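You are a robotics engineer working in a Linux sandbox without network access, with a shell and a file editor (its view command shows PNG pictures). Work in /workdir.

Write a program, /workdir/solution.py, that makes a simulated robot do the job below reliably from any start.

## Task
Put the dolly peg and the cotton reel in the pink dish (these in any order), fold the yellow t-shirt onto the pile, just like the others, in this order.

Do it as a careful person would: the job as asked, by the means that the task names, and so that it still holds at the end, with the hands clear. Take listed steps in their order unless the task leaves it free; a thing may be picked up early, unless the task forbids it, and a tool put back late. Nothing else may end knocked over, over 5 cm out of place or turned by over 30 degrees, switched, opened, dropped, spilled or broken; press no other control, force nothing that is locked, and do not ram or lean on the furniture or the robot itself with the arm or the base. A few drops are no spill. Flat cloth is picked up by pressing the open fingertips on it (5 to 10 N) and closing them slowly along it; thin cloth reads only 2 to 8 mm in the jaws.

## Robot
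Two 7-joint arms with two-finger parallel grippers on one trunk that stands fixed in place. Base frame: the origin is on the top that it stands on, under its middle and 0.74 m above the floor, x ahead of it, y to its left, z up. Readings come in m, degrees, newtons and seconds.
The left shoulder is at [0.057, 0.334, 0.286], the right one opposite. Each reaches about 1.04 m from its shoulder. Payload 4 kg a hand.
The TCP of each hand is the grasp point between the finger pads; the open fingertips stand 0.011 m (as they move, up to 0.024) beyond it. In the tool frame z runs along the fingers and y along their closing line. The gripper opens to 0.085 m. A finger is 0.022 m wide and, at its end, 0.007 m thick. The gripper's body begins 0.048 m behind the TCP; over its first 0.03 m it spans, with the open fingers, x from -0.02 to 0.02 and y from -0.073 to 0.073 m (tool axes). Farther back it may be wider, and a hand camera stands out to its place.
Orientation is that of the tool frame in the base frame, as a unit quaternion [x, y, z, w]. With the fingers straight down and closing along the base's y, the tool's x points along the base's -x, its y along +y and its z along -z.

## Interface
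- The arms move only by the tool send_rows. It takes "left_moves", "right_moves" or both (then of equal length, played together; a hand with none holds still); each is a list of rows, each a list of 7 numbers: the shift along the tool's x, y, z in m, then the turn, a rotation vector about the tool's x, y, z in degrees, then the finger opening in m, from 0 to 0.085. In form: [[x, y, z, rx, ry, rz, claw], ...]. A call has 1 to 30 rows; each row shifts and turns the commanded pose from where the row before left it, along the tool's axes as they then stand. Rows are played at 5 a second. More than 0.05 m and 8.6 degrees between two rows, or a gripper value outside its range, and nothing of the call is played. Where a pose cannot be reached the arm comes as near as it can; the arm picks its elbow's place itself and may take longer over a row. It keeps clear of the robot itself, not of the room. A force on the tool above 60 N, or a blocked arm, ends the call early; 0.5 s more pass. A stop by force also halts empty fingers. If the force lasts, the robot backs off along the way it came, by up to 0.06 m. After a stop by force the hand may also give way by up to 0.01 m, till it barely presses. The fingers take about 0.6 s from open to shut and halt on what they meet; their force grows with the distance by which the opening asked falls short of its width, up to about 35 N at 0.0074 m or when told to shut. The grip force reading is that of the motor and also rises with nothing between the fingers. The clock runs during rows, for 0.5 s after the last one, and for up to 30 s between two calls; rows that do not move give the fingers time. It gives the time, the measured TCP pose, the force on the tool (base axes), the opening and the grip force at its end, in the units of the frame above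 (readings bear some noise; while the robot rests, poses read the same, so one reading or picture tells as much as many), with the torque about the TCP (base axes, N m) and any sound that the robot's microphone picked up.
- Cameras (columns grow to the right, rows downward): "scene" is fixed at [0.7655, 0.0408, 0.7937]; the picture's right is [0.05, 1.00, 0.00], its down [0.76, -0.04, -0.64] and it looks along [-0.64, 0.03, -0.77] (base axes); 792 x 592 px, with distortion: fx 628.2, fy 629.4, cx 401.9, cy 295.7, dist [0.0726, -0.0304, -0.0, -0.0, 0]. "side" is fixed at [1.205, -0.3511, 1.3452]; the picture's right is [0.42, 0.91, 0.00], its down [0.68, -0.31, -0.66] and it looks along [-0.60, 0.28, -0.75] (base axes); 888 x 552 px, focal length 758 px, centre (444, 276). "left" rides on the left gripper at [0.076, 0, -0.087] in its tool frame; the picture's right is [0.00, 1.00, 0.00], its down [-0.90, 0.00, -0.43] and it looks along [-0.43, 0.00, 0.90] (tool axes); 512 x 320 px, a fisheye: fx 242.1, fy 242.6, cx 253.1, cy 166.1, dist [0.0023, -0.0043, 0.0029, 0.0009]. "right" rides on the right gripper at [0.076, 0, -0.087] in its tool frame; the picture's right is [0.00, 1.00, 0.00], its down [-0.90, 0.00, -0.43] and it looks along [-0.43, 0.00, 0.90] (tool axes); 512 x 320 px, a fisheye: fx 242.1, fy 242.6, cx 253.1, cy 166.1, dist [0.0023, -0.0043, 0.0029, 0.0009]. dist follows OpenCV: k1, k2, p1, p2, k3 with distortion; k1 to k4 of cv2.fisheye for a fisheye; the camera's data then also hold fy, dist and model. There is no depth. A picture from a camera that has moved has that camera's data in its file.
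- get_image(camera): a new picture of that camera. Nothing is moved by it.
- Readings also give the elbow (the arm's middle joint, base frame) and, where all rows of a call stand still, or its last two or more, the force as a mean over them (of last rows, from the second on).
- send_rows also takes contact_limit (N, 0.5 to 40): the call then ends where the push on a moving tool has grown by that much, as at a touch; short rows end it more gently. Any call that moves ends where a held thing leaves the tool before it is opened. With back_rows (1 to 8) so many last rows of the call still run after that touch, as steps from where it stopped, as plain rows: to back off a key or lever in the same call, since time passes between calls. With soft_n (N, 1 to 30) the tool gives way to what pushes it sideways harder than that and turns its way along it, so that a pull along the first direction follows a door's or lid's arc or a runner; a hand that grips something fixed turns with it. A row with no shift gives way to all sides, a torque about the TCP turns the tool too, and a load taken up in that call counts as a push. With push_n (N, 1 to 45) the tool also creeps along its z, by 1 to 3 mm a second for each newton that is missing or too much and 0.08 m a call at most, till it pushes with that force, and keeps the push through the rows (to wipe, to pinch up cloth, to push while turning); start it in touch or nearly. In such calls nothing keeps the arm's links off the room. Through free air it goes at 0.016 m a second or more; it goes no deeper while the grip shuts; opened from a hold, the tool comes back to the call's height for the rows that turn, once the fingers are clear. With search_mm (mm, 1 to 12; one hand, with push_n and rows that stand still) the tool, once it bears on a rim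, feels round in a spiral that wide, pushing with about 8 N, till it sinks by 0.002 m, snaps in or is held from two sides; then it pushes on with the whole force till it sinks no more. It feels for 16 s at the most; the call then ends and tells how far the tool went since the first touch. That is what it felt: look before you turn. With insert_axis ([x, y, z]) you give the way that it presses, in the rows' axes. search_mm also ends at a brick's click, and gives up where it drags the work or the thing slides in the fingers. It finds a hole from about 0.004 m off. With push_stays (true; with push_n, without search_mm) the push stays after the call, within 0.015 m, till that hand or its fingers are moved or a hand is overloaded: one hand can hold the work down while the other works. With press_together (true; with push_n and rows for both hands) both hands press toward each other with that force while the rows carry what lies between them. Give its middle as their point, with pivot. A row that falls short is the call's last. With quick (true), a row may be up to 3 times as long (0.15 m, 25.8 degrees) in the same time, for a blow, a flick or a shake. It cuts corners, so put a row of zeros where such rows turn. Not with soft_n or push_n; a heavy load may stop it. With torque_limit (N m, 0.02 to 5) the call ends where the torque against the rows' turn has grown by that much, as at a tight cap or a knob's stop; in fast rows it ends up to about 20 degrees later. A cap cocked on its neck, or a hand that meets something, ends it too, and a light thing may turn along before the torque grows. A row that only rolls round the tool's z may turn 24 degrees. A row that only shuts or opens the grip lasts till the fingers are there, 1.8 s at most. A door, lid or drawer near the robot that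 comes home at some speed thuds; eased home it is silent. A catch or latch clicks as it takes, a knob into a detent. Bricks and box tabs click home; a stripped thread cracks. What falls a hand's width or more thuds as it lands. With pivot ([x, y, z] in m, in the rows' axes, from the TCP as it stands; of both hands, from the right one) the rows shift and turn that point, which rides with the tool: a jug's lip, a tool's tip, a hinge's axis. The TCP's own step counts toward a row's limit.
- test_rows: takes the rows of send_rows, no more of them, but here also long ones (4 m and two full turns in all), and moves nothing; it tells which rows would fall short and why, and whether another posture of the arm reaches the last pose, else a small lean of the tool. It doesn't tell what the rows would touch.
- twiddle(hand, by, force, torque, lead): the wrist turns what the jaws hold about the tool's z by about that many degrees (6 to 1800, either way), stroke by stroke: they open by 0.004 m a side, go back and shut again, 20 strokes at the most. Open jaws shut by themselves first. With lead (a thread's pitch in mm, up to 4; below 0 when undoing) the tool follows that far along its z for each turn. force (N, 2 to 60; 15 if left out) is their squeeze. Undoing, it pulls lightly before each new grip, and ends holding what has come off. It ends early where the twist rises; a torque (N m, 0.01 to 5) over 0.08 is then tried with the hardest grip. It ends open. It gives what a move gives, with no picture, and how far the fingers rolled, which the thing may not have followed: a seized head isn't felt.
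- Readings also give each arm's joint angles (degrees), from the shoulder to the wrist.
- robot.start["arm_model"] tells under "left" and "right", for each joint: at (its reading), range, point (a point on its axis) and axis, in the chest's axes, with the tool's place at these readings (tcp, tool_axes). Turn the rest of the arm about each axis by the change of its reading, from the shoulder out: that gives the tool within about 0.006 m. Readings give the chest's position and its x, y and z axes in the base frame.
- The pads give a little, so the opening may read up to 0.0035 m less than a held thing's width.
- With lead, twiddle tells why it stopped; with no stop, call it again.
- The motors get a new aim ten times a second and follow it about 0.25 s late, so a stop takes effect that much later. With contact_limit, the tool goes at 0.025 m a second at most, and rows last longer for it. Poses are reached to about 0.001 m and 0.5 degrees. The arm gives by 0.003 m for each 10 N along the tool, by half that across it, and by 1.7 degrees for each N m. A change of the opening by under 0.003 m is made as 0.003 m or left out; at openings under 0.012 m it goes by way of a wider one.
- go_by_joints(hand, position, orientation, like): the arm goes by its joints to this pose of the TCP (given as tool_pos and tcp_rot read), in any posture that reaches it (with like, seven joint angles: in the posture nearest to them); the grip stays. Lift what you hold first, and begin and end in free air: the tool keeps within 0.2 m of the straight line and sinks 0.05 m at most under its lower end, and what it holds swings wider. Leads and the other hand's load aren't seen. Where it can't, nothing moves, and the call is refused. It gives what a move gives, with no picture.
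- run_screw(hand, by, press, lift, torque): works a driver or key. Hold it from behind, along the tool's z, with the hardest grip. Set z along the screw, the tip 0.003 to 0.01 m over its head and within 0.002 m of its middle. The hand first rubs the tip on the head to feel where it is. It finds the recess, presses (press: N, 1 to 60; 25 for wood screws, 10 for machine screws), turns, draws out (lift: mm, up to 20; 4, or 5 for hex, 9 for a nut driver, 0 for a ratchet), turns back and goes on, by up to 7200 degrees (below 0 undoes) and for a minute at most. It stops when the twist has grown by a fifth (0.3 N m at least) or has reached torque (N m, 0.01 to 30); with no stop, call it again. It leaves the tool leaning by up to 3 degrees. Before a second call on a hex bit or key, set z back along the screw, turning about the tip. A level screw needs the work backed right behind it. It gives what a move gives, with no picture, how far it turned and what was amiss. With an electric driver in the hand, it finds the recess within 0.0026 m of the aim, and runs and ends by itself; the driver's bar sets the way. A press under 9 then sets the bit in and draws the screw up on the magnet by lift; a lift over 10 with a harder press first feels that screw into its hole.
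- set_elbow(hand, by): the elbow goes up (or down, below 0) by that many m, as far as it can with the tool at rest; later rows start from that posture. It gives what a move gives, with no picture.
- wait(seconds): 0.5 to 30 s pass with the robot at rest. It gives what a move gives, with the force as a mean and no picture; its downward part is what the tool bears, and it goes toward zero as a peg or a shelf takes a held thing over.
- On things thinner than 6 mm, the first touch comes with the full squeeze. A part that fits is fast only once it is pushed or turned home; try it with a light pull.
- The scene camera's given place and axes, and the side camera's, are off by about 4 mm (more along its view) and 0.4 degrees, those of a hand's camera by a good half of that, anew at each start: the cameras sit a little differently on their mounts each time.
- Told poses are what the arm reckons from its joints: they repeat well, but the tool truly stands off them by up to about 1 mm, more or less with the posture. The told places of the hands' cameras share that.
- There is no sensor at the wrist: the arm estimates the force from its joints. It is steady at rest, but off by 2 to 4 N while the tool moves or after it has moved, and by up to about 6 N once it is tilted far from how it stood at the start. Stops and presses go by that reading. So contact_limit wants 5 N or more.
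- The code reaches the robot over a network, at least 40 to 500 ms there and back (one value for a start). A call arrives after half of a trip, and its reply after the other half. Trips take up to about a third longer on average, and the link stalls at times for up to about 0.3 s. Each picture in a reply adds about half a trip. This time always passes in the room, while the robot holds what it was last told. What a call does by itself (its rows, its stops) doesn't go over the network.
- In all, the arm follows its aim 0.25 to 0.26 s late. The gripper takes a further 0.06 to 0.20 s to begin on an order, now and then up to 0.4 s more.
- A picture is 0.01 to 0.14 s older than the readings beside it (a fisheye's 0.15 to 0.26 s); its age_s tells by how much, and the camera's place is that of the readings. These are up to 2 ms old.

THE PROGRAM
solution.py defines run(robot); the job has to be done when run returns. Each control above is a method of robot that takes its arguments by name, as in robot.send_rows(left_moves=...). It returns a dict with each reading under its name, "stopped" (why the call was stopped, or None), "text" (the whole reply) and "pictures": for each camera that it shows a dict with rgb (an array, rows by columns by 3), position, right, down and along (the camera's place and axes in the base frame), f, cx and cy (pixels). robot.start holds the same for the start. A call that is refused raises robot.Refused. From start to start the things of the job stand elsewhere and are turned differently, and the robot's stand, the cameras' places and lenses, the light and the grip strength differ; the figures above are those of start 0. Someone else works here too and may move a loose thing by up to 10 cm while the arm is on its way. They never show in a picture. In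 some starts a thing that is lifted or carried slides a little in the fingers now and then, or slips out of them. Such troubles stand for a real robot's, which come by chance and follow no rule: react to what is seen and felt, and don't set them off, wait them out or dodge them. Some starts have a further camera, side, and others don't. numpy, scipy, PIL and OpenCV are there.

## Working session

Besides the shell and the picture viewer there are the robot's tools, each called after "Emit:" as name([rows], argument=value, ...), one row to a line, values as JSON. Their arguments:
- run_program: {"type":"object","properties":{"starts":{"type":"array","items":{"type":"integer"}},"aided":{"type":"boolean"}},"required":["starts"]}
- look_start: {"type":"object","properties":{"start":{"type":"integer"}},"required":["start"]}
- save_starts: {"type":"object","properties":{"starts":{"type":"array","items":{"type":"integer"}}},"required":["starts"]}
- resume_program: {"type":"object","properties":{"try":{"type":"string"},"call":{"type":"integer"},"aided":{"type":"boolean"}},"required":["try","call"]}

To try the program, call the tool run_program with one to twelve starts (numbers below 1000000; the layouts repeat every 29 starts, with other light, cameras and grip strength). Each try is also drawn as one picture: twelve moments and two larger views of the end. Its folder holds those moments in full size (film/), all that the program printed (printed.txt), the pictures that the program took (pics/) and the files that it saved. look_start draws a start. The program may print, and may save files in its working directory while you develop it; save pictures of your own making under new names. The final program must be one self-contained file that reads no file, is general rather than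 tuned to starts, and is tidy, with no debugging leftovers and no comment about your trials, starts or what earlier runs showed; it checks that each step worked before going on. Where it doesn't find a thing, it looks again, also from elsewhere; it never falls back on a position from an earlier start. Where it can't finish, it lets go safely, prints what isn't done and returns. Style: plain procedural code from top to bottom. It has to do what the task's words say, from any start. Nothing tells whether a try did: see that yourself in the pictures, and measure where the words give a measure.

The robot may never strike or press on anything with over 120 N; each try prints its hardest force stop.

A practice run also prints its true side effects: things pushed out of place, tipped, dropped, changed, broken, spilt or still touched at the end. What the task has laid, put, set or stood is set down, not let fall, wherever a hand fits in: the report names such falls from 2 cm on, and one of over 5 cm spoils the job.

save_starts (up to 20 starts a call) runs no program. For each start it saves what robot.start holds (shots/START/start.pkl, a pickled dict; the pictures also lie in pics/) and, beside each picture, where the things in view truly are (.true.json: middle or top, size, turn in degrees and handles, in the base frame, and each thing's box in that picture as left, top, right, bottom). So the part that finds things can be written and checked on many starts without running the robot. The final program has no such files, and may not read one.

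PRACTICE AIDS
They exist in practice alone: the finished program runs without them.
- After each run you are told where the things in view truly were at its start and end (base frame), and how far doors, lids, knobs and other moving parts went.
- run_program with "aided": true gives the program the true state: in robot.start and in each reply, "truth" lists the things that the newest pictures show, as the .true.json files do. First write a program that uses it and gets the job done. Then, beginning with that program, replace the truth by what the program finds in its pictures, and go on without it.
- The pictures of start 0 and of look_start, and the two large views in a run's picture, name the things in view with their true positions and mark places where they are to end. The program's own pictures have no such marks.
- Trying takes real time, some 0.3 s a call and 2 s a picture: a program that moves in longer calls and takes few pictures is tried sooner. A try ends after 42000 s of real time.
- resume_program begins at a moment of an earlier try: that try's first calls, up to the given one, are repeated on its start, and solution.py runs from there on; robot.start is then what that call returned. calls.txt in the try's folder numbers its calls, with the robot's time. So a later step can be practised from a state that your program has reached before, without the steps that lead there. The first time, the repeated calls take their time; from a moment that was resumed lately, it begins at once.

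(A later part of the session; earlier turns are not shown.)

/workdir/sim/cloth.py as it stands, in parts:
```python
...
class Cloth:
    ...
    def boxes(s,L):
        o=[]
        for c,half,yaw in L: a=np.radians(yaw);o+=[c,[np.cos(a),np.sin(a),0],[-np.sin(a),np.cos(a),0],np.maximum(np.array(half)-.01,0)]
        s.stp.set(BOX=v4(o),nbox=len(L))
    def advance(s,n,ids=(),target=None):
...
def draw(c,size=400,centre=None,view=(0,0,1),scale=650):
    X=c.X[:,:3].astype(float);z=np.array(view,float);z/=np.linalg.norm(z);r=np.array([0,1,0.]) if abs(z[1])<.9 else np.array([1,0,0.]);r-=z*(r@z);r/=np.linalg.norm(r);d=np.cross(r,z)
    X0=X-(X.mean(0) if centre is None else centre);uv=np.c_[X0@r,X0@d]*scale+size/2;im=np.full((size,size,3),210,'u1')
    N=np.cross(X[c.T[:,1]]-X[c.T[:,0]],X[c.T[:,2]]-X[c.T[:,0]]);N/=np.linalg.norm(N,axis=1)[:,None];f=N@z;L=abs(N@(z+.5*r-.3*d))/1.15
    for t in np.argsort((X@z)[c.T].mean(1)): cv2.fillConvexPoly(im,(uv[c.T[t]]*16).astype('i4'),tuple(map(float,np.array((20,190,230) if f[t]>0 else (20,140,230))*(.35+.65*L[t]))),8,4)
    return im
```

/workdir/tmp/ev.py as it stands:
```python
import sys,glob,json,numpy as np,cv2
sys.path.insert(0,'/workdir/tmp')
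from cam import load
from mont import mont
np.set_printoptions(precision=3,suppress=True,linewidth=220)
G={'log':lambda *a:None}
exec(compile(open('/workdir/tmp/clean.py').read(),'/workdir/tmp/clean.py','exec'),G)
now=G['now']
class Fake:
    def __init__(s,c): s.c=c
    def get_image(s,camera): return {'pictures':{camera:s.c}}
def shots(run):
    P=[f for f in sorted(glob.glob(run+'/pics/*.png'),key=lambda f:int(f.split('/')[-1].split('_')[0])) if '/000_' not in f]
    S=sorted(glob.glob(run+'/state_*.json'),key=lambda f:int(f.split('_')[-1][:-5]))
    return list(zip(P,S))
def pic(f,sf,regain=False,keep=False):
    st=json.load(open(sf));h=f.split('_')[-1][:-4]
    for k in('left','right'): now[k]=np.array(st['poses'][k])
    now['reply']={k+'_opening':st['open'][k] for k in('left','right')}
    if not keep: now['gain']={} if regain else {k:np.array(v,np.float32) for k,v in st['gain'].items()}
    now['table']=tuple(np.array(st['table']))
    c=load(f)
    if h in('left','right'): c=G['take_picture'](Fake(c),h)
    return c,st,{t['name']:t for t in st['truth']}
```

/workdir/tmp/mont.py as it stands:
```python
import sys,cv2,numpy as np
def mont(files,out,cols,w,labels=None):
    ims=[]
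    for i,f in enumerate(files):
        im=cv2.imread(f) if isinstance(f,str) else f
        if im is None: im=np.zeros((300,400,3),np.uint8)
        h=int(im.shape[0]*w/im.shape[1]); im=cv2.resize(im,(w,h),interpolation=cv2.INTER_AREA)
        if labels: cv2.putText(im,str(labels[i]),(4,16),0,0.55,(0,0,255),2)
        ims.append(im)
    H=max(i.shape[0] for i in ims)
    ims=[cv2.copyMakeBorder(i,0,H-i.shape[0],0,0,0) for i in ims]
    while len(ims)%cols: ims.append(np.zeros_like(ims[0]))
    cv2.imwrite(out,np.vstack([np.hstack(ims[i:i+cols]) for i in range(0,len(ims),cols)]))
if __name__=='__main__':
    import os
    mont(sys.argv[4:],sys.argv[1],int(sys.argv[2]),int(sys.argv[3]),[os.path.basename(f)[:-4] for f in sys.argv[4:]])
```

View /workdir/tmp/g.png

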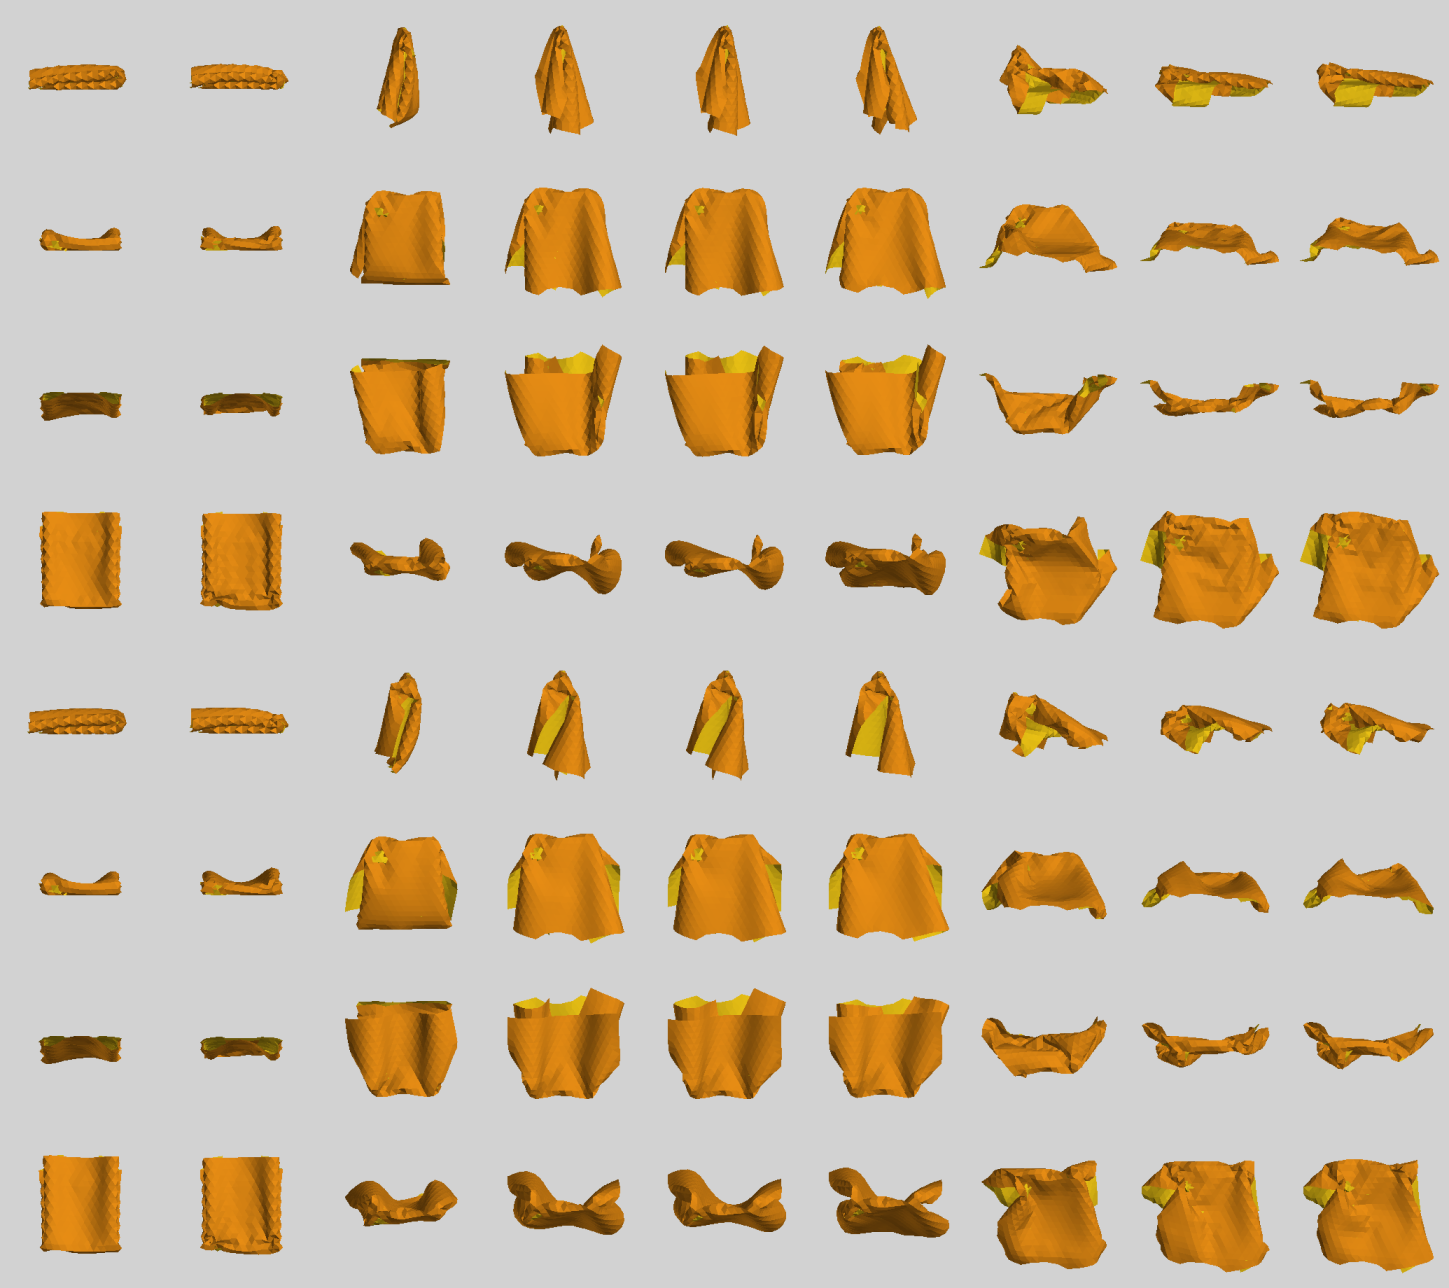

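```bash
cd /workdir/sim; cat > t4.py <<'E'
import sys,time,numpy as np,cv2
sys.path[:0]=['/workdir/sim','/workdir/tmp']
from cloth import *
gam,yaw,ia,il=[float(a) for a in sys.argv[1:5]];C=.013
def roll(s,z,at,r):
    a=np.clip((s-at)/r,0,np.pi);rest=np.maximum(s-at-np.pi*r,0);R=r-z
    return np.where(s>at,at+R*np.sin(a)-rest,s),np.where(s>at,r-R*np.cos(a),z)
c=Cloth(C,.6,.6,.014);U=c.U
c.boxes([([0,0,-.02],[2,2,.02],0),([.5,0,.021],[.1085,.088,.021],0)])
u,v=U[:,0].copy(),U[:,1].copy();z=0*u
u,z=roll(u,z,.083,.004);u,z=roll(-u,z,.08,.0075)
v,z=roll(v,z,.19,.019)
c.X[:,0]=v;c.X[:,1]=u;c.X[:,2]=z+.002;c.advance(400)
F=[]
def snap():
    m=c.X[:,:3].mean(0);F.append(np.vstack([draw(c,210,m,(0.001,-1,.1),700),draw(c,210,m,(.8,-.3,.7),700),draw(c,210,m,(0.01,0,1),700)]))
snap();X=c.X[:,:3].astype(float);ids=[];loc=[];sg=[]
for s in (1,-1):
    p=np.array([il,s*(.088-ia)]);g=np.radians(gam);o=np.array([-np.cos(g),s*np.sin(g)]);t=np.array([-o[1],o[0]])
    b=(X[:,:2]-p)@o;a=(X[:,:2]-p)@t;w=np.where((abs(a)<.012)&(b>.002)&(b<.028))[0]
    ids+=list(w);sg+=[s]*len(w);loc+=list(np.c_[a[w,None]*t+(.004-np.minimum(X[w,2],.025)*.4)[:,None]*o,b[w]])
loc=np.array(loc);sg=np.array(sg)
def tgt(x,z,y):
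    a=np.radians(y)*sg;return np.c_[x+loc[:,0]*np.cos(a)-loc[:,1]*np.sin(a),sg*(.088-ia)+loc[:,0]*np.sin(a)+loc[:,1]*np.cos(a),z+loc[:,2]]
c.advance(200,ids,tgt(il,.008,0));snap();p=np.array([il,.008,0])
path=[(.06,.08,.1),(.12,.18,.4),(.17,.28,.7),(.3,.28,1),(.5-.1085-.02,.28,1),(.5-.1085-.02,.2,1),(.43,.175,1),(.49,.135,1),(.54,.085,1),(.5+.1085-il-.008,.064,1)]
for k,q in enumerate(path):
    q=np.array(q);n=int(max(np.linalg.norm((q-p)[:2])/.15,.3)/.004/5)
    for j in range(1,6): r=p+(q-p)*j/5;c.advance(n,ids,tgt(r[0],r[1],r[2]*yaw))
    p=q
    if k in(1,3,7,9): snap()
c.advance(400);snap();print(sys.argv[1:],c.X[:,:3].min(0),c.X[:,:3].max(0))
cv2.imwrite(f'../tmp/t4_{gam:.0f}_{yaw:.0f}.png',np.hstack(F))
E
time ( (python t4.py 90 0 .024 .04; python t4.py 90 180 .024 .04; python t4.py 45 45 .024 .035) & (python t4.py 90 90 .024 .04; python t4.py 0 0 .02 .035); wait ); cd ../tmp; python -c "
import cv2,numpy as np
a=[cv2.imread(f't4_{c}.png') for c in ('90_0','90_90','90_180','45_45','0_0')]
cv2.imwrite('g.png',np.vstack([np.hstack([b[210:420,420:],b[420:,-420:],b[:210,-210:]]) for b in a]))"
```

```text
['90', '90', '.024', '.04'] [ 0.41667148 -0.09417369  0.02568427] [0.619635   0.12212986 0.08955108]
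['90', '0', '.024', '.04'] [ 0.42712283 -0.09376393  0.02838405] [0.6460496  0.08659132 0.12046751]
['0', '0', '.02', '.035'] [ 0.39153993 -0.09852871  0.03426072] [0.607171   0.10701324 0.086432  ]
['90', '180', '.024', '.04'] [ 0.40671536 -0.09632013  0.04042633] [0.60693425 0.09981222 0.0943456 ]
['45', '45', '.024', '.035'] [ 0.40328193 -0.10059237  0.03280691] [0.6086318  0.09731324 0.09079459]
real	0m31.359s
user	0m49.406s
sys	0m1.825s
```

View /workdir/tmp/g.png

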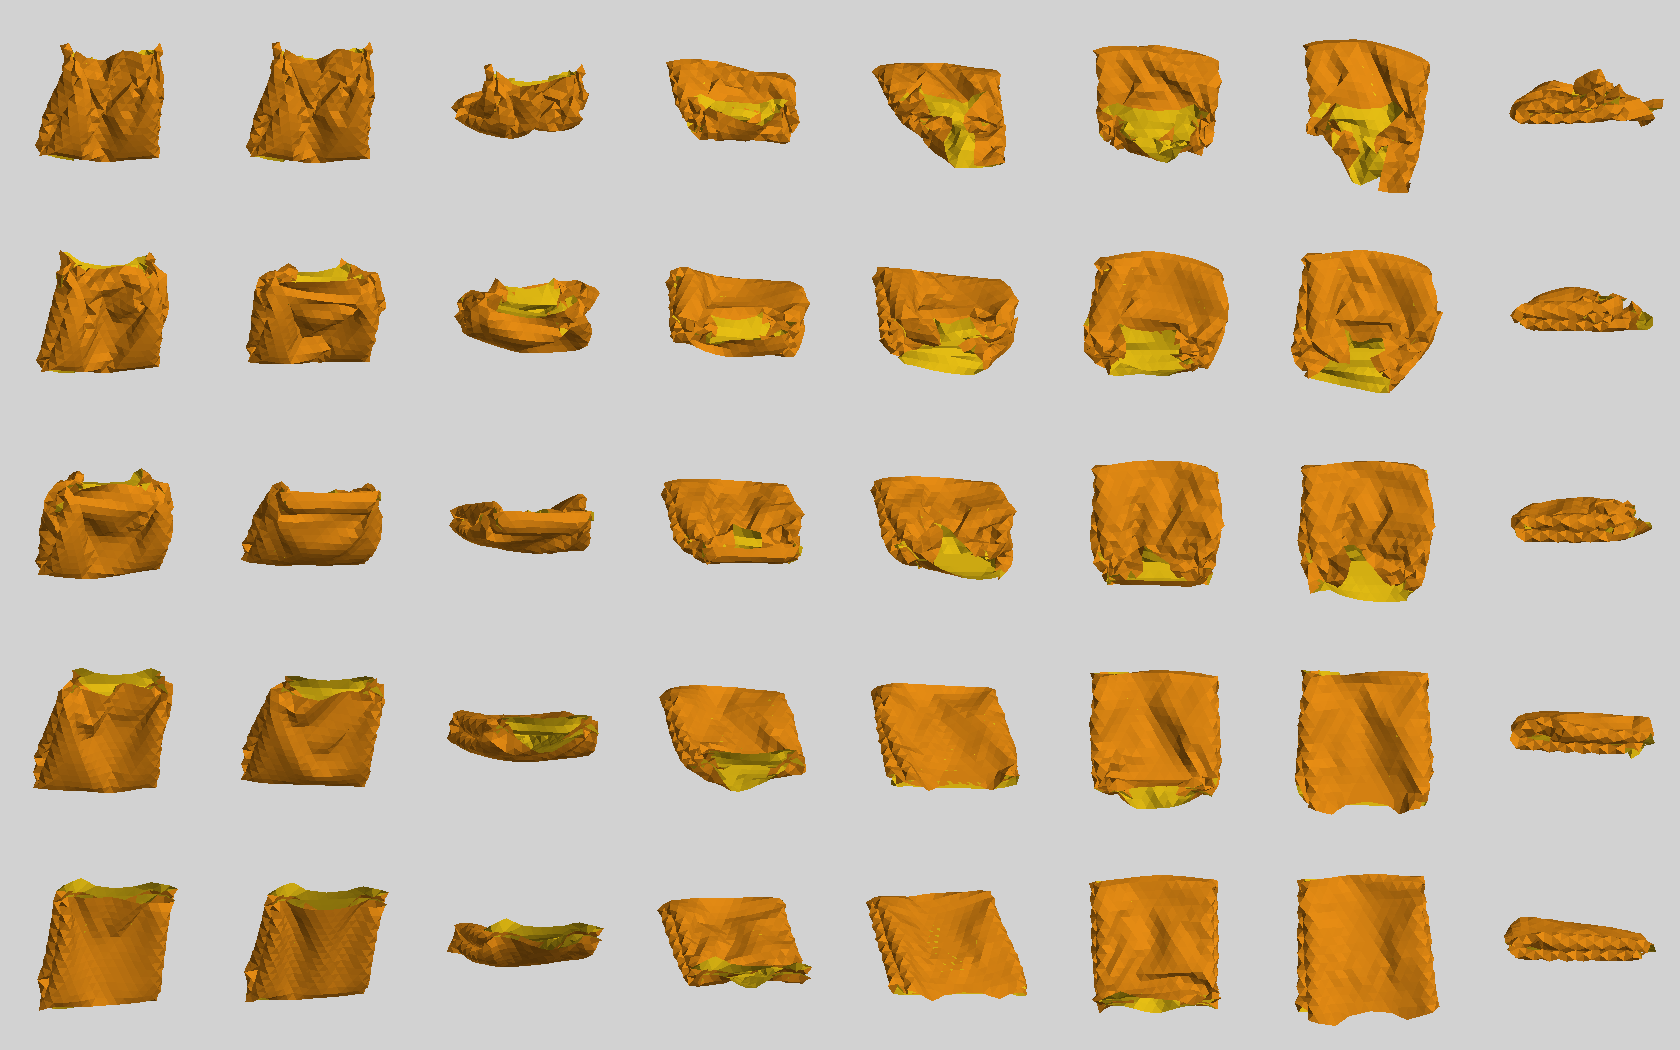

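```bash
cd /workdir/tmp; cat states.py mkdata.py | cut -c1-260; python states.py 012,013 0 | tail -3
```

```text
import sys,glob,re,ast,cv2,numpy as np
from mont import mont
ims=[]
for b in sys.argv[1].split(','):
 for run in sorted(glob.glob(f'/workdir/runs/{b}_start*'),key=lambda s:int(s.split('start')[1])):
    k=0;last=None
    for l in open(run+'/log.txt'):
        if l.startswith('SHOW'):
            k+=1
            if l.split()[1] in('side','look'):
                t=ast.literal_eval(l[l.index('{'):]);P=np.array(t['own_corners']+[t['neck']])
                if last is not None and abs(P-last).max()<.04: continue
                last=P;f=glob.glob(run+'/v%02d_*_top.png'%k)
                if not f or t['lies_open']<.25: continue
                a=cv2.imread(f[0]);lab=a[-24:,:260].copy();a=a[60:-60,60:-60].copy();a[-24:,:260]=lab
                cv2.putText(a,'%s/%s/%d'%(b,run.split('start')[1],k),(3,14),0,.5,(255,0,255),2);ims.append(a)
print(len(ims));mont(ims[int(sys.argv[2]):][:48],'o.png',8,240)
from ev import *
import pickle,re
G['V']={'notch':.02}
for b in sys.argv[1].split(','):
  data=[]
  for run in sorted(glob.glob(f'/workdir/runs/{b}_start*')):
    if not glob.glob(run+'/state_*'): continue
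    group=[];S=list(shots(run))
    for i,(f,sf) in enumerate(S):
        who=json.load(open(sf))['who']
        if 'take_picture' not in who: continue
        if not re.search('fold_sides|draw_out|find_sleeve|fold_|put_on_pile|look_over|shirt',who): continue
        c,st,T=pic(f,sf);y=T.get('yellow t-shirt');group.append(c)
        nxt=json.load(open(S[i+1][1]))['who'] if i+1<len(S) else ''
        if 'look_over' in who and 'look_over' in nxt and len(group)<3: continue
        pics,group=group,[]
        if not y: continue
        view,mask=G['cloth_in'](pics,np.array(y['centre'][:2]),0.025 if '/find/' in who else 0.005)
        if mask.any(): data.append(dict(run=run.split('/')[-1],who=who,view=view,mask=mask,truth=y,table=G['now']['table'],n=int(sf[-8:-5]),poses=st['poses']))
  pickle.dump(data,open(f'data{b}.pkl','wb'));print(b,len(data))
85
```

View /workdir/tmp/o.png

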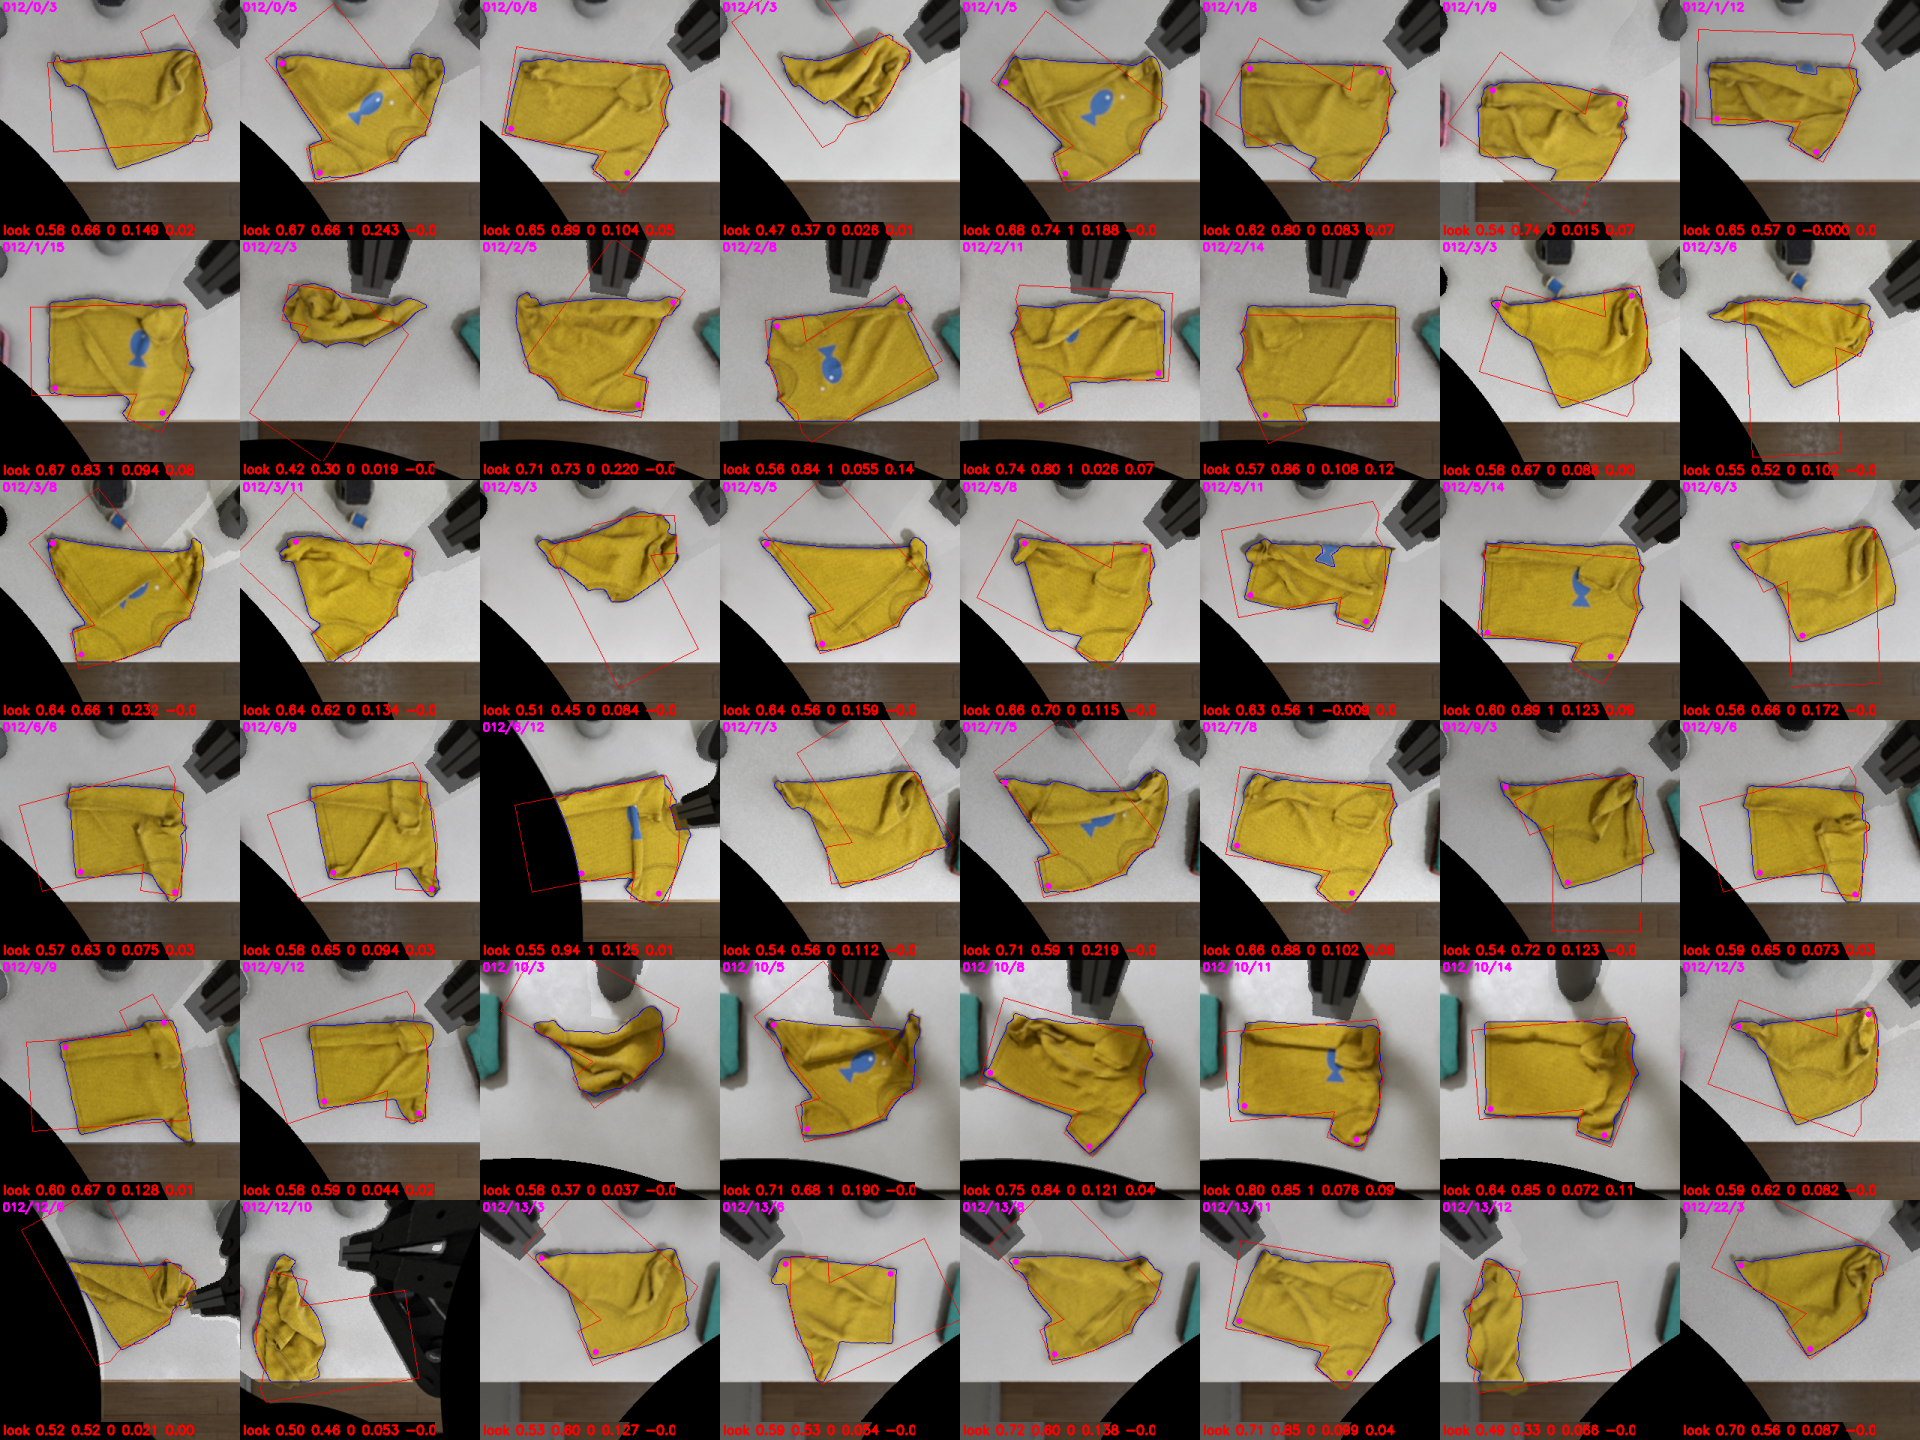

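```bash
cd /workdir/tmp; python states.py 012,013 48 | tail -3
```

```text
85
```

View /workdir/tmp/o.png

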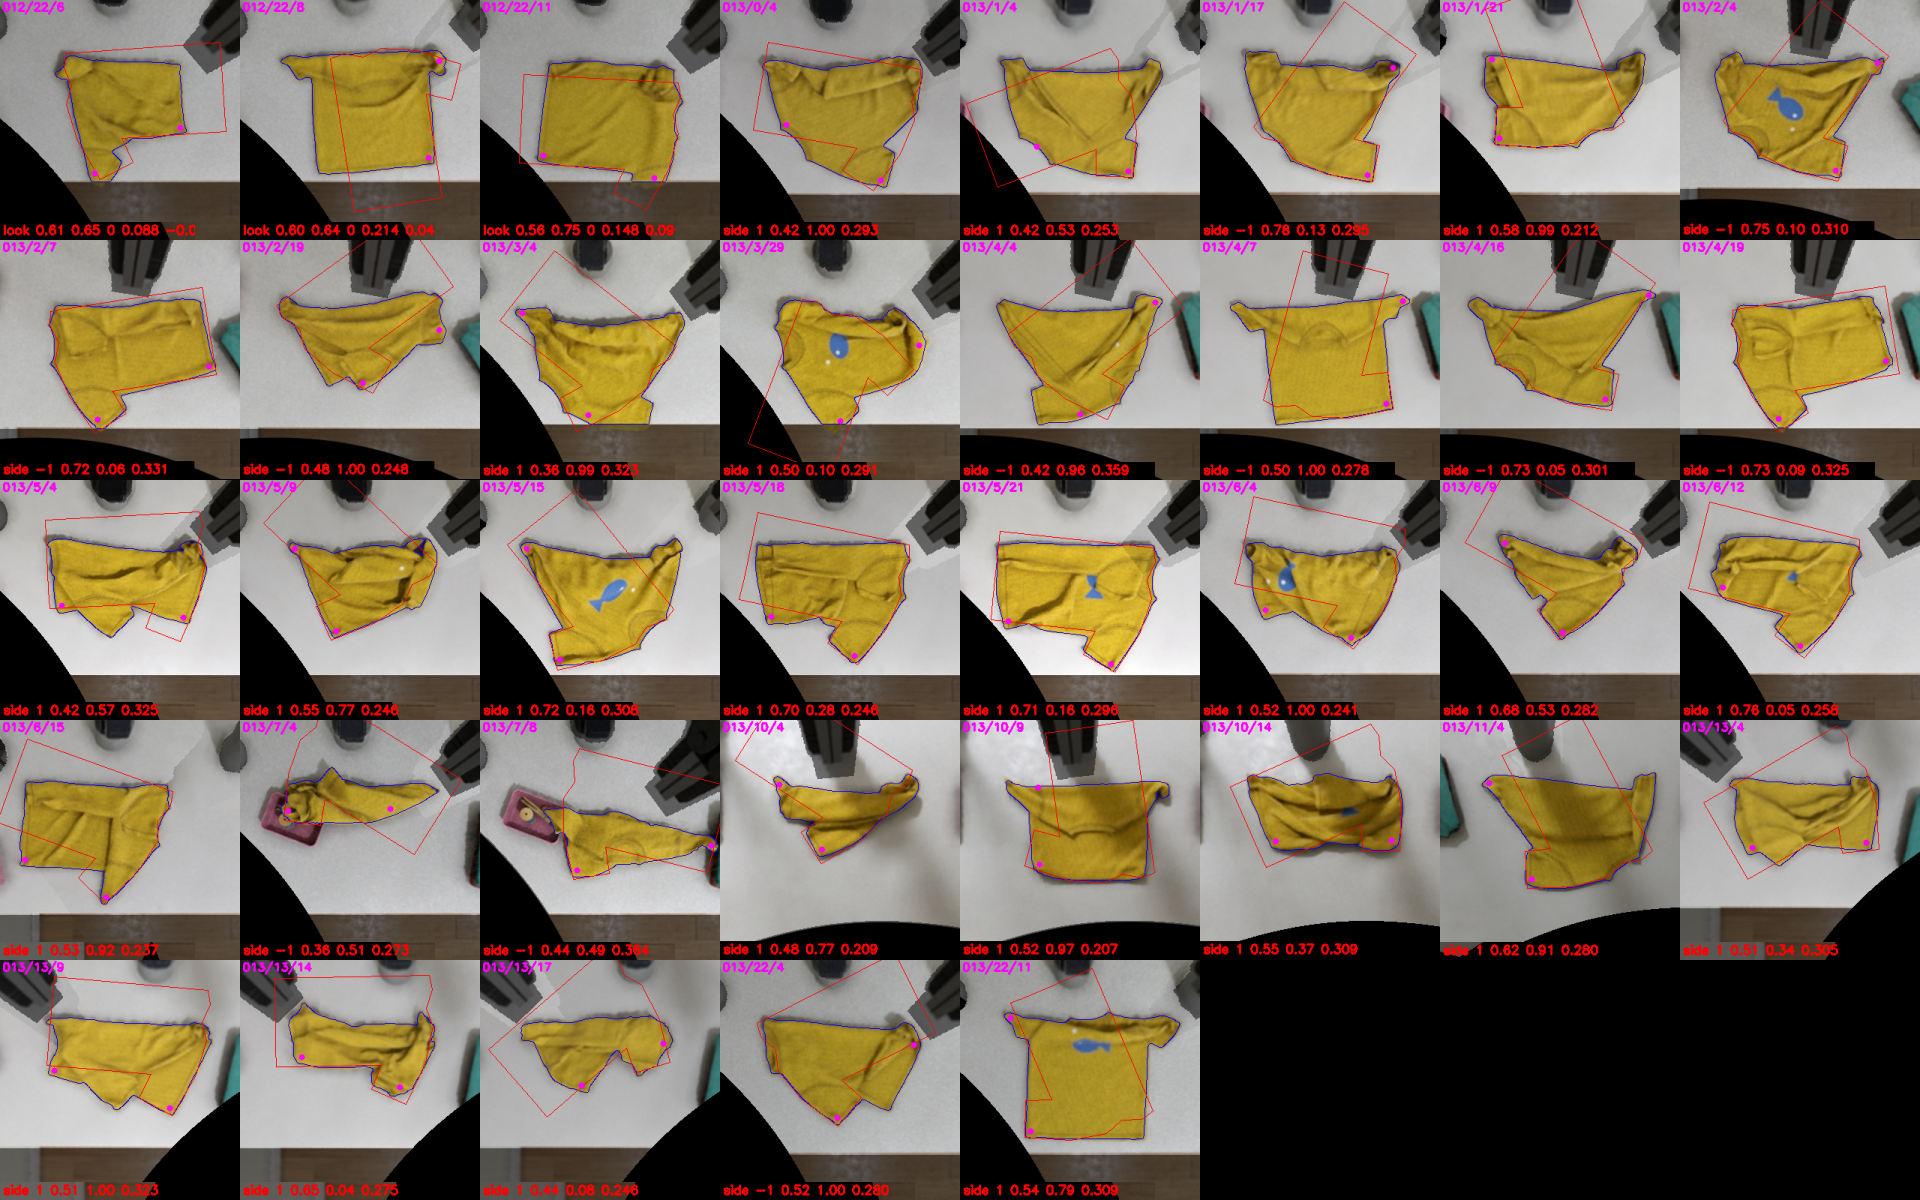

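```bash
cd /workdir/runs; for s in 7 5 13; do echo == $s; grep -B2 -A3 'contact_limit' 013_start$s/log.txt | grep -v 'take_pic\|^--' | grep -B3 -A1 STOP | cut -c1-210 | head -22; done; grep -c STOP 01[23]*/log.txt | tr '\n' ' '; cd ../tmp; python mkdata.py 013
```

```text
== 7
      r [0.2162, -0.1509, 0.0759] F[-1.0, 0.8, 0.5] o0.0147 g42.0 q[45, 23, -8, 136, 9, 29, 3]
42 t=79.0 real=245 set_in_dish/put_in_dish {'right_moves': 1, 'contact_limit': 8}
      r [0.2165, -0.1504, 0.0702] F[-1.8, 1.4, 3.6] o0.0147 g41.6 q[45, 24, -7, 136, 10, 28, 2]
      STOP stopped in row 1 (right hand): the force on the tool changed by as much as was asked; the commanded pose now lies on the row's line, as far along as the tool got
      # stopped in row 1 (right hand): the force on the tool changed by as much as was asked; the commanded pose now lies on the row's line, as far along as the tool got
43 t=80.3 real=253 set_in_dish/put_in_dish {'right_moves': 1, 'contact_limit': 11}
      r [0.2166, -0.1499, 0.07] F[-0.9, 0.5, 3.9] o0.0147 g41.8 q[45, 24, -7, 136, 10, 28, 2]
      STOP stopped in row 1 (right hand): the force on the tool changed by as much as was asked; the commanded pose now lies on the row's line, as far along as the tool got
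      # stopped in row 1 (right hand): the force on the tool changed by as much as was asked; the commanded pose now lies on the row's line, as far along as the tool got
44 t=81.7 real=261 set_in_dish/put_in_dish {'right_moves': 1, 'contact_limit': 14}
      r [0.2165, -0.1493, 0.0697] F[-0.9, 0.6, 3.9] o0.0147 g41.7 q[46, 24, -7, 136, 10, 28, 1]
      STOP stopped in row 1 (right hand): the force on the tool changed by as much as was asked; the commanded pose now lies on the row's line, as far along as the tool got
      # stopped in row 1 (right hand): the force on the tool changed by as much as was asked; the commanded pose now lies on the row's line, as far along as the tool got
--
      r [0.2672, -0.1918, 0.0781] F[-0.1, 0.2, -0.1] o0.0259 g0.1 q[36, 27, -5, 128, 12, 40, 12]
63 t=111.6 real=391 slide_dish/make_room/fold_shirt {'right_moves': 1, 'contact_limit': 8}
      r [0.2671, -0.192, 0.0708] F[-1.0, -0.2, 0.5] o0.0259 g0.1 q[37, 28, -5, 129, 12, 38, 11]
      STOP stopped in row 1 (right hand): the force on the tool changed by as much as was asked; the commanded pose now lies on the row's line, as far along as the tool got
      # stopped in row 1 (right hand): the force on the tool changed by as much as was asked; the commanded pose now lies on the row's line, as far along as the tool got
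--
      r [0.267, -0.1917, 0.0786] F[-0.6, -0.2, 1.1] o0.0259 g0.1 q[36, 27, -6, 128, 13, 40, 10]
71 t=124.5 real=444 slide_dish/make_room/fold_shirt {'right_moves': 1, 'contact_limit': 8}
== 5
      r [0.1933, -0.2091, 0.0726] F[-1.0, -1.6, -1.5] o0.0148 g37.6 q[1, 35, -1, 137, -32, 44, -8]
44 t=74.4 real=250 set_in_dish/put_in_dish {'right_moves': 1, 'contact_limit': 8}
      r [0.193, -0.2083, 0.071] F[-1.2, -1.8, -1.8] o0.0148 g37.5 q[1, 36, -1, 137, -32, 44, -8]
      STOP stopped in row 1 (right hand): the force on the tool changed by as much as was asked; the commanded pose now lies on the row's line, as far along as the tool got
      # stopped in row 1 (right hand): the force on the tool changed by as much as was asked; the commanded pose now lies on the row's line, as far along as the tool got
45 t=75.4 real=256 set_in_dish/put_in_dish {'right_moves': 1, 'contact_limit': 11}
      r [0.1936, -0.2091, 0.0705] F[-0.4, -1.9, -2.9] o0.0148 g37.6 q[1, 36, -1, 137, -32, 44, -8]
      STOP stopped in row 1 (right hand): the force on the tool changed by as much as was asked; the commanded pose now lies on the row's line, as far along as the tool got
      # stopped in row 1 (right hand): the force on the tool changed by as much as was asked; the commanded pose now lies on the row's line, as far along as the tool got
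46 t=76.7 real=264 set_in_dish/put_in_dish {'right_moves': 1, 'contact_limit': 14}
      r [0.1941, -0.2092, 0.0669] F[-0.3, -3.1, -1.2] o0.0148 g38.0 q[0, 37, -2, 137, -32, 43, -7]
      STOP stopped in row 1 (right hand): the force on the tool changed by as much as was asked; the commanded pose now lies on the row's line, as far along as the tool got
      # stopped in row 1 (right hand): the force on the tool changed by as much as was asked; the commanded pose now lies on the row's line, as far along as the tool got
== 13
      r [0.2216, -0.3715, 0.0737] F[-1.1, -1.0, 0.0] o0.0148 g36.9 q[15, 31, 10, 135, 12, 42, 16]
53 t=81.2 real=273 set_in_dish/put_in_dish {'right_moves': 1, 'contact_limit': 8}
      r [0.2211, -0.3715, 0.0342] F[0.9, -1.7, 3.7] o0.0148 g36.7 q[15, 39, 10, 136, 12, 34, 15]
      STOP stopped in row 1 (right hand): the force on the tool changed by as much as was asked; the commanded pose now lies on the row's line, as far along as the tool got
      # stopped in row 1 (right hand): the force on the tool changed by as much as was asked; the commanded pose now lies on the row's line, as far along as the tool got
012_start0/log.txt:0 012_start1/log.txt:1 012_start10/log.txt:0 012_start12/log.txt:18 012_start13/log.txt:2 012_start2/log.txt:0 012_start22/log.txt:0 012_start3/log.txt:2 012_start5/log.txt:1 012_start6/log.txt:3 012_start7/log.txt:1 012_start9/log.txt:0 013_start0/log.txt:0 013_start1/log.txt:0 013_start10/log.txt:0 013_start11/log.txt:0 013_start13/log.txt:1 013_start2/log.txt:0 013_start22/log.txt:0 013_start3/log.txt:3 013_start4/log.txt:1 013_start5/log.txt:3 013_start6/log.txt:0 013_start7/log.txt:12 013 264
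```

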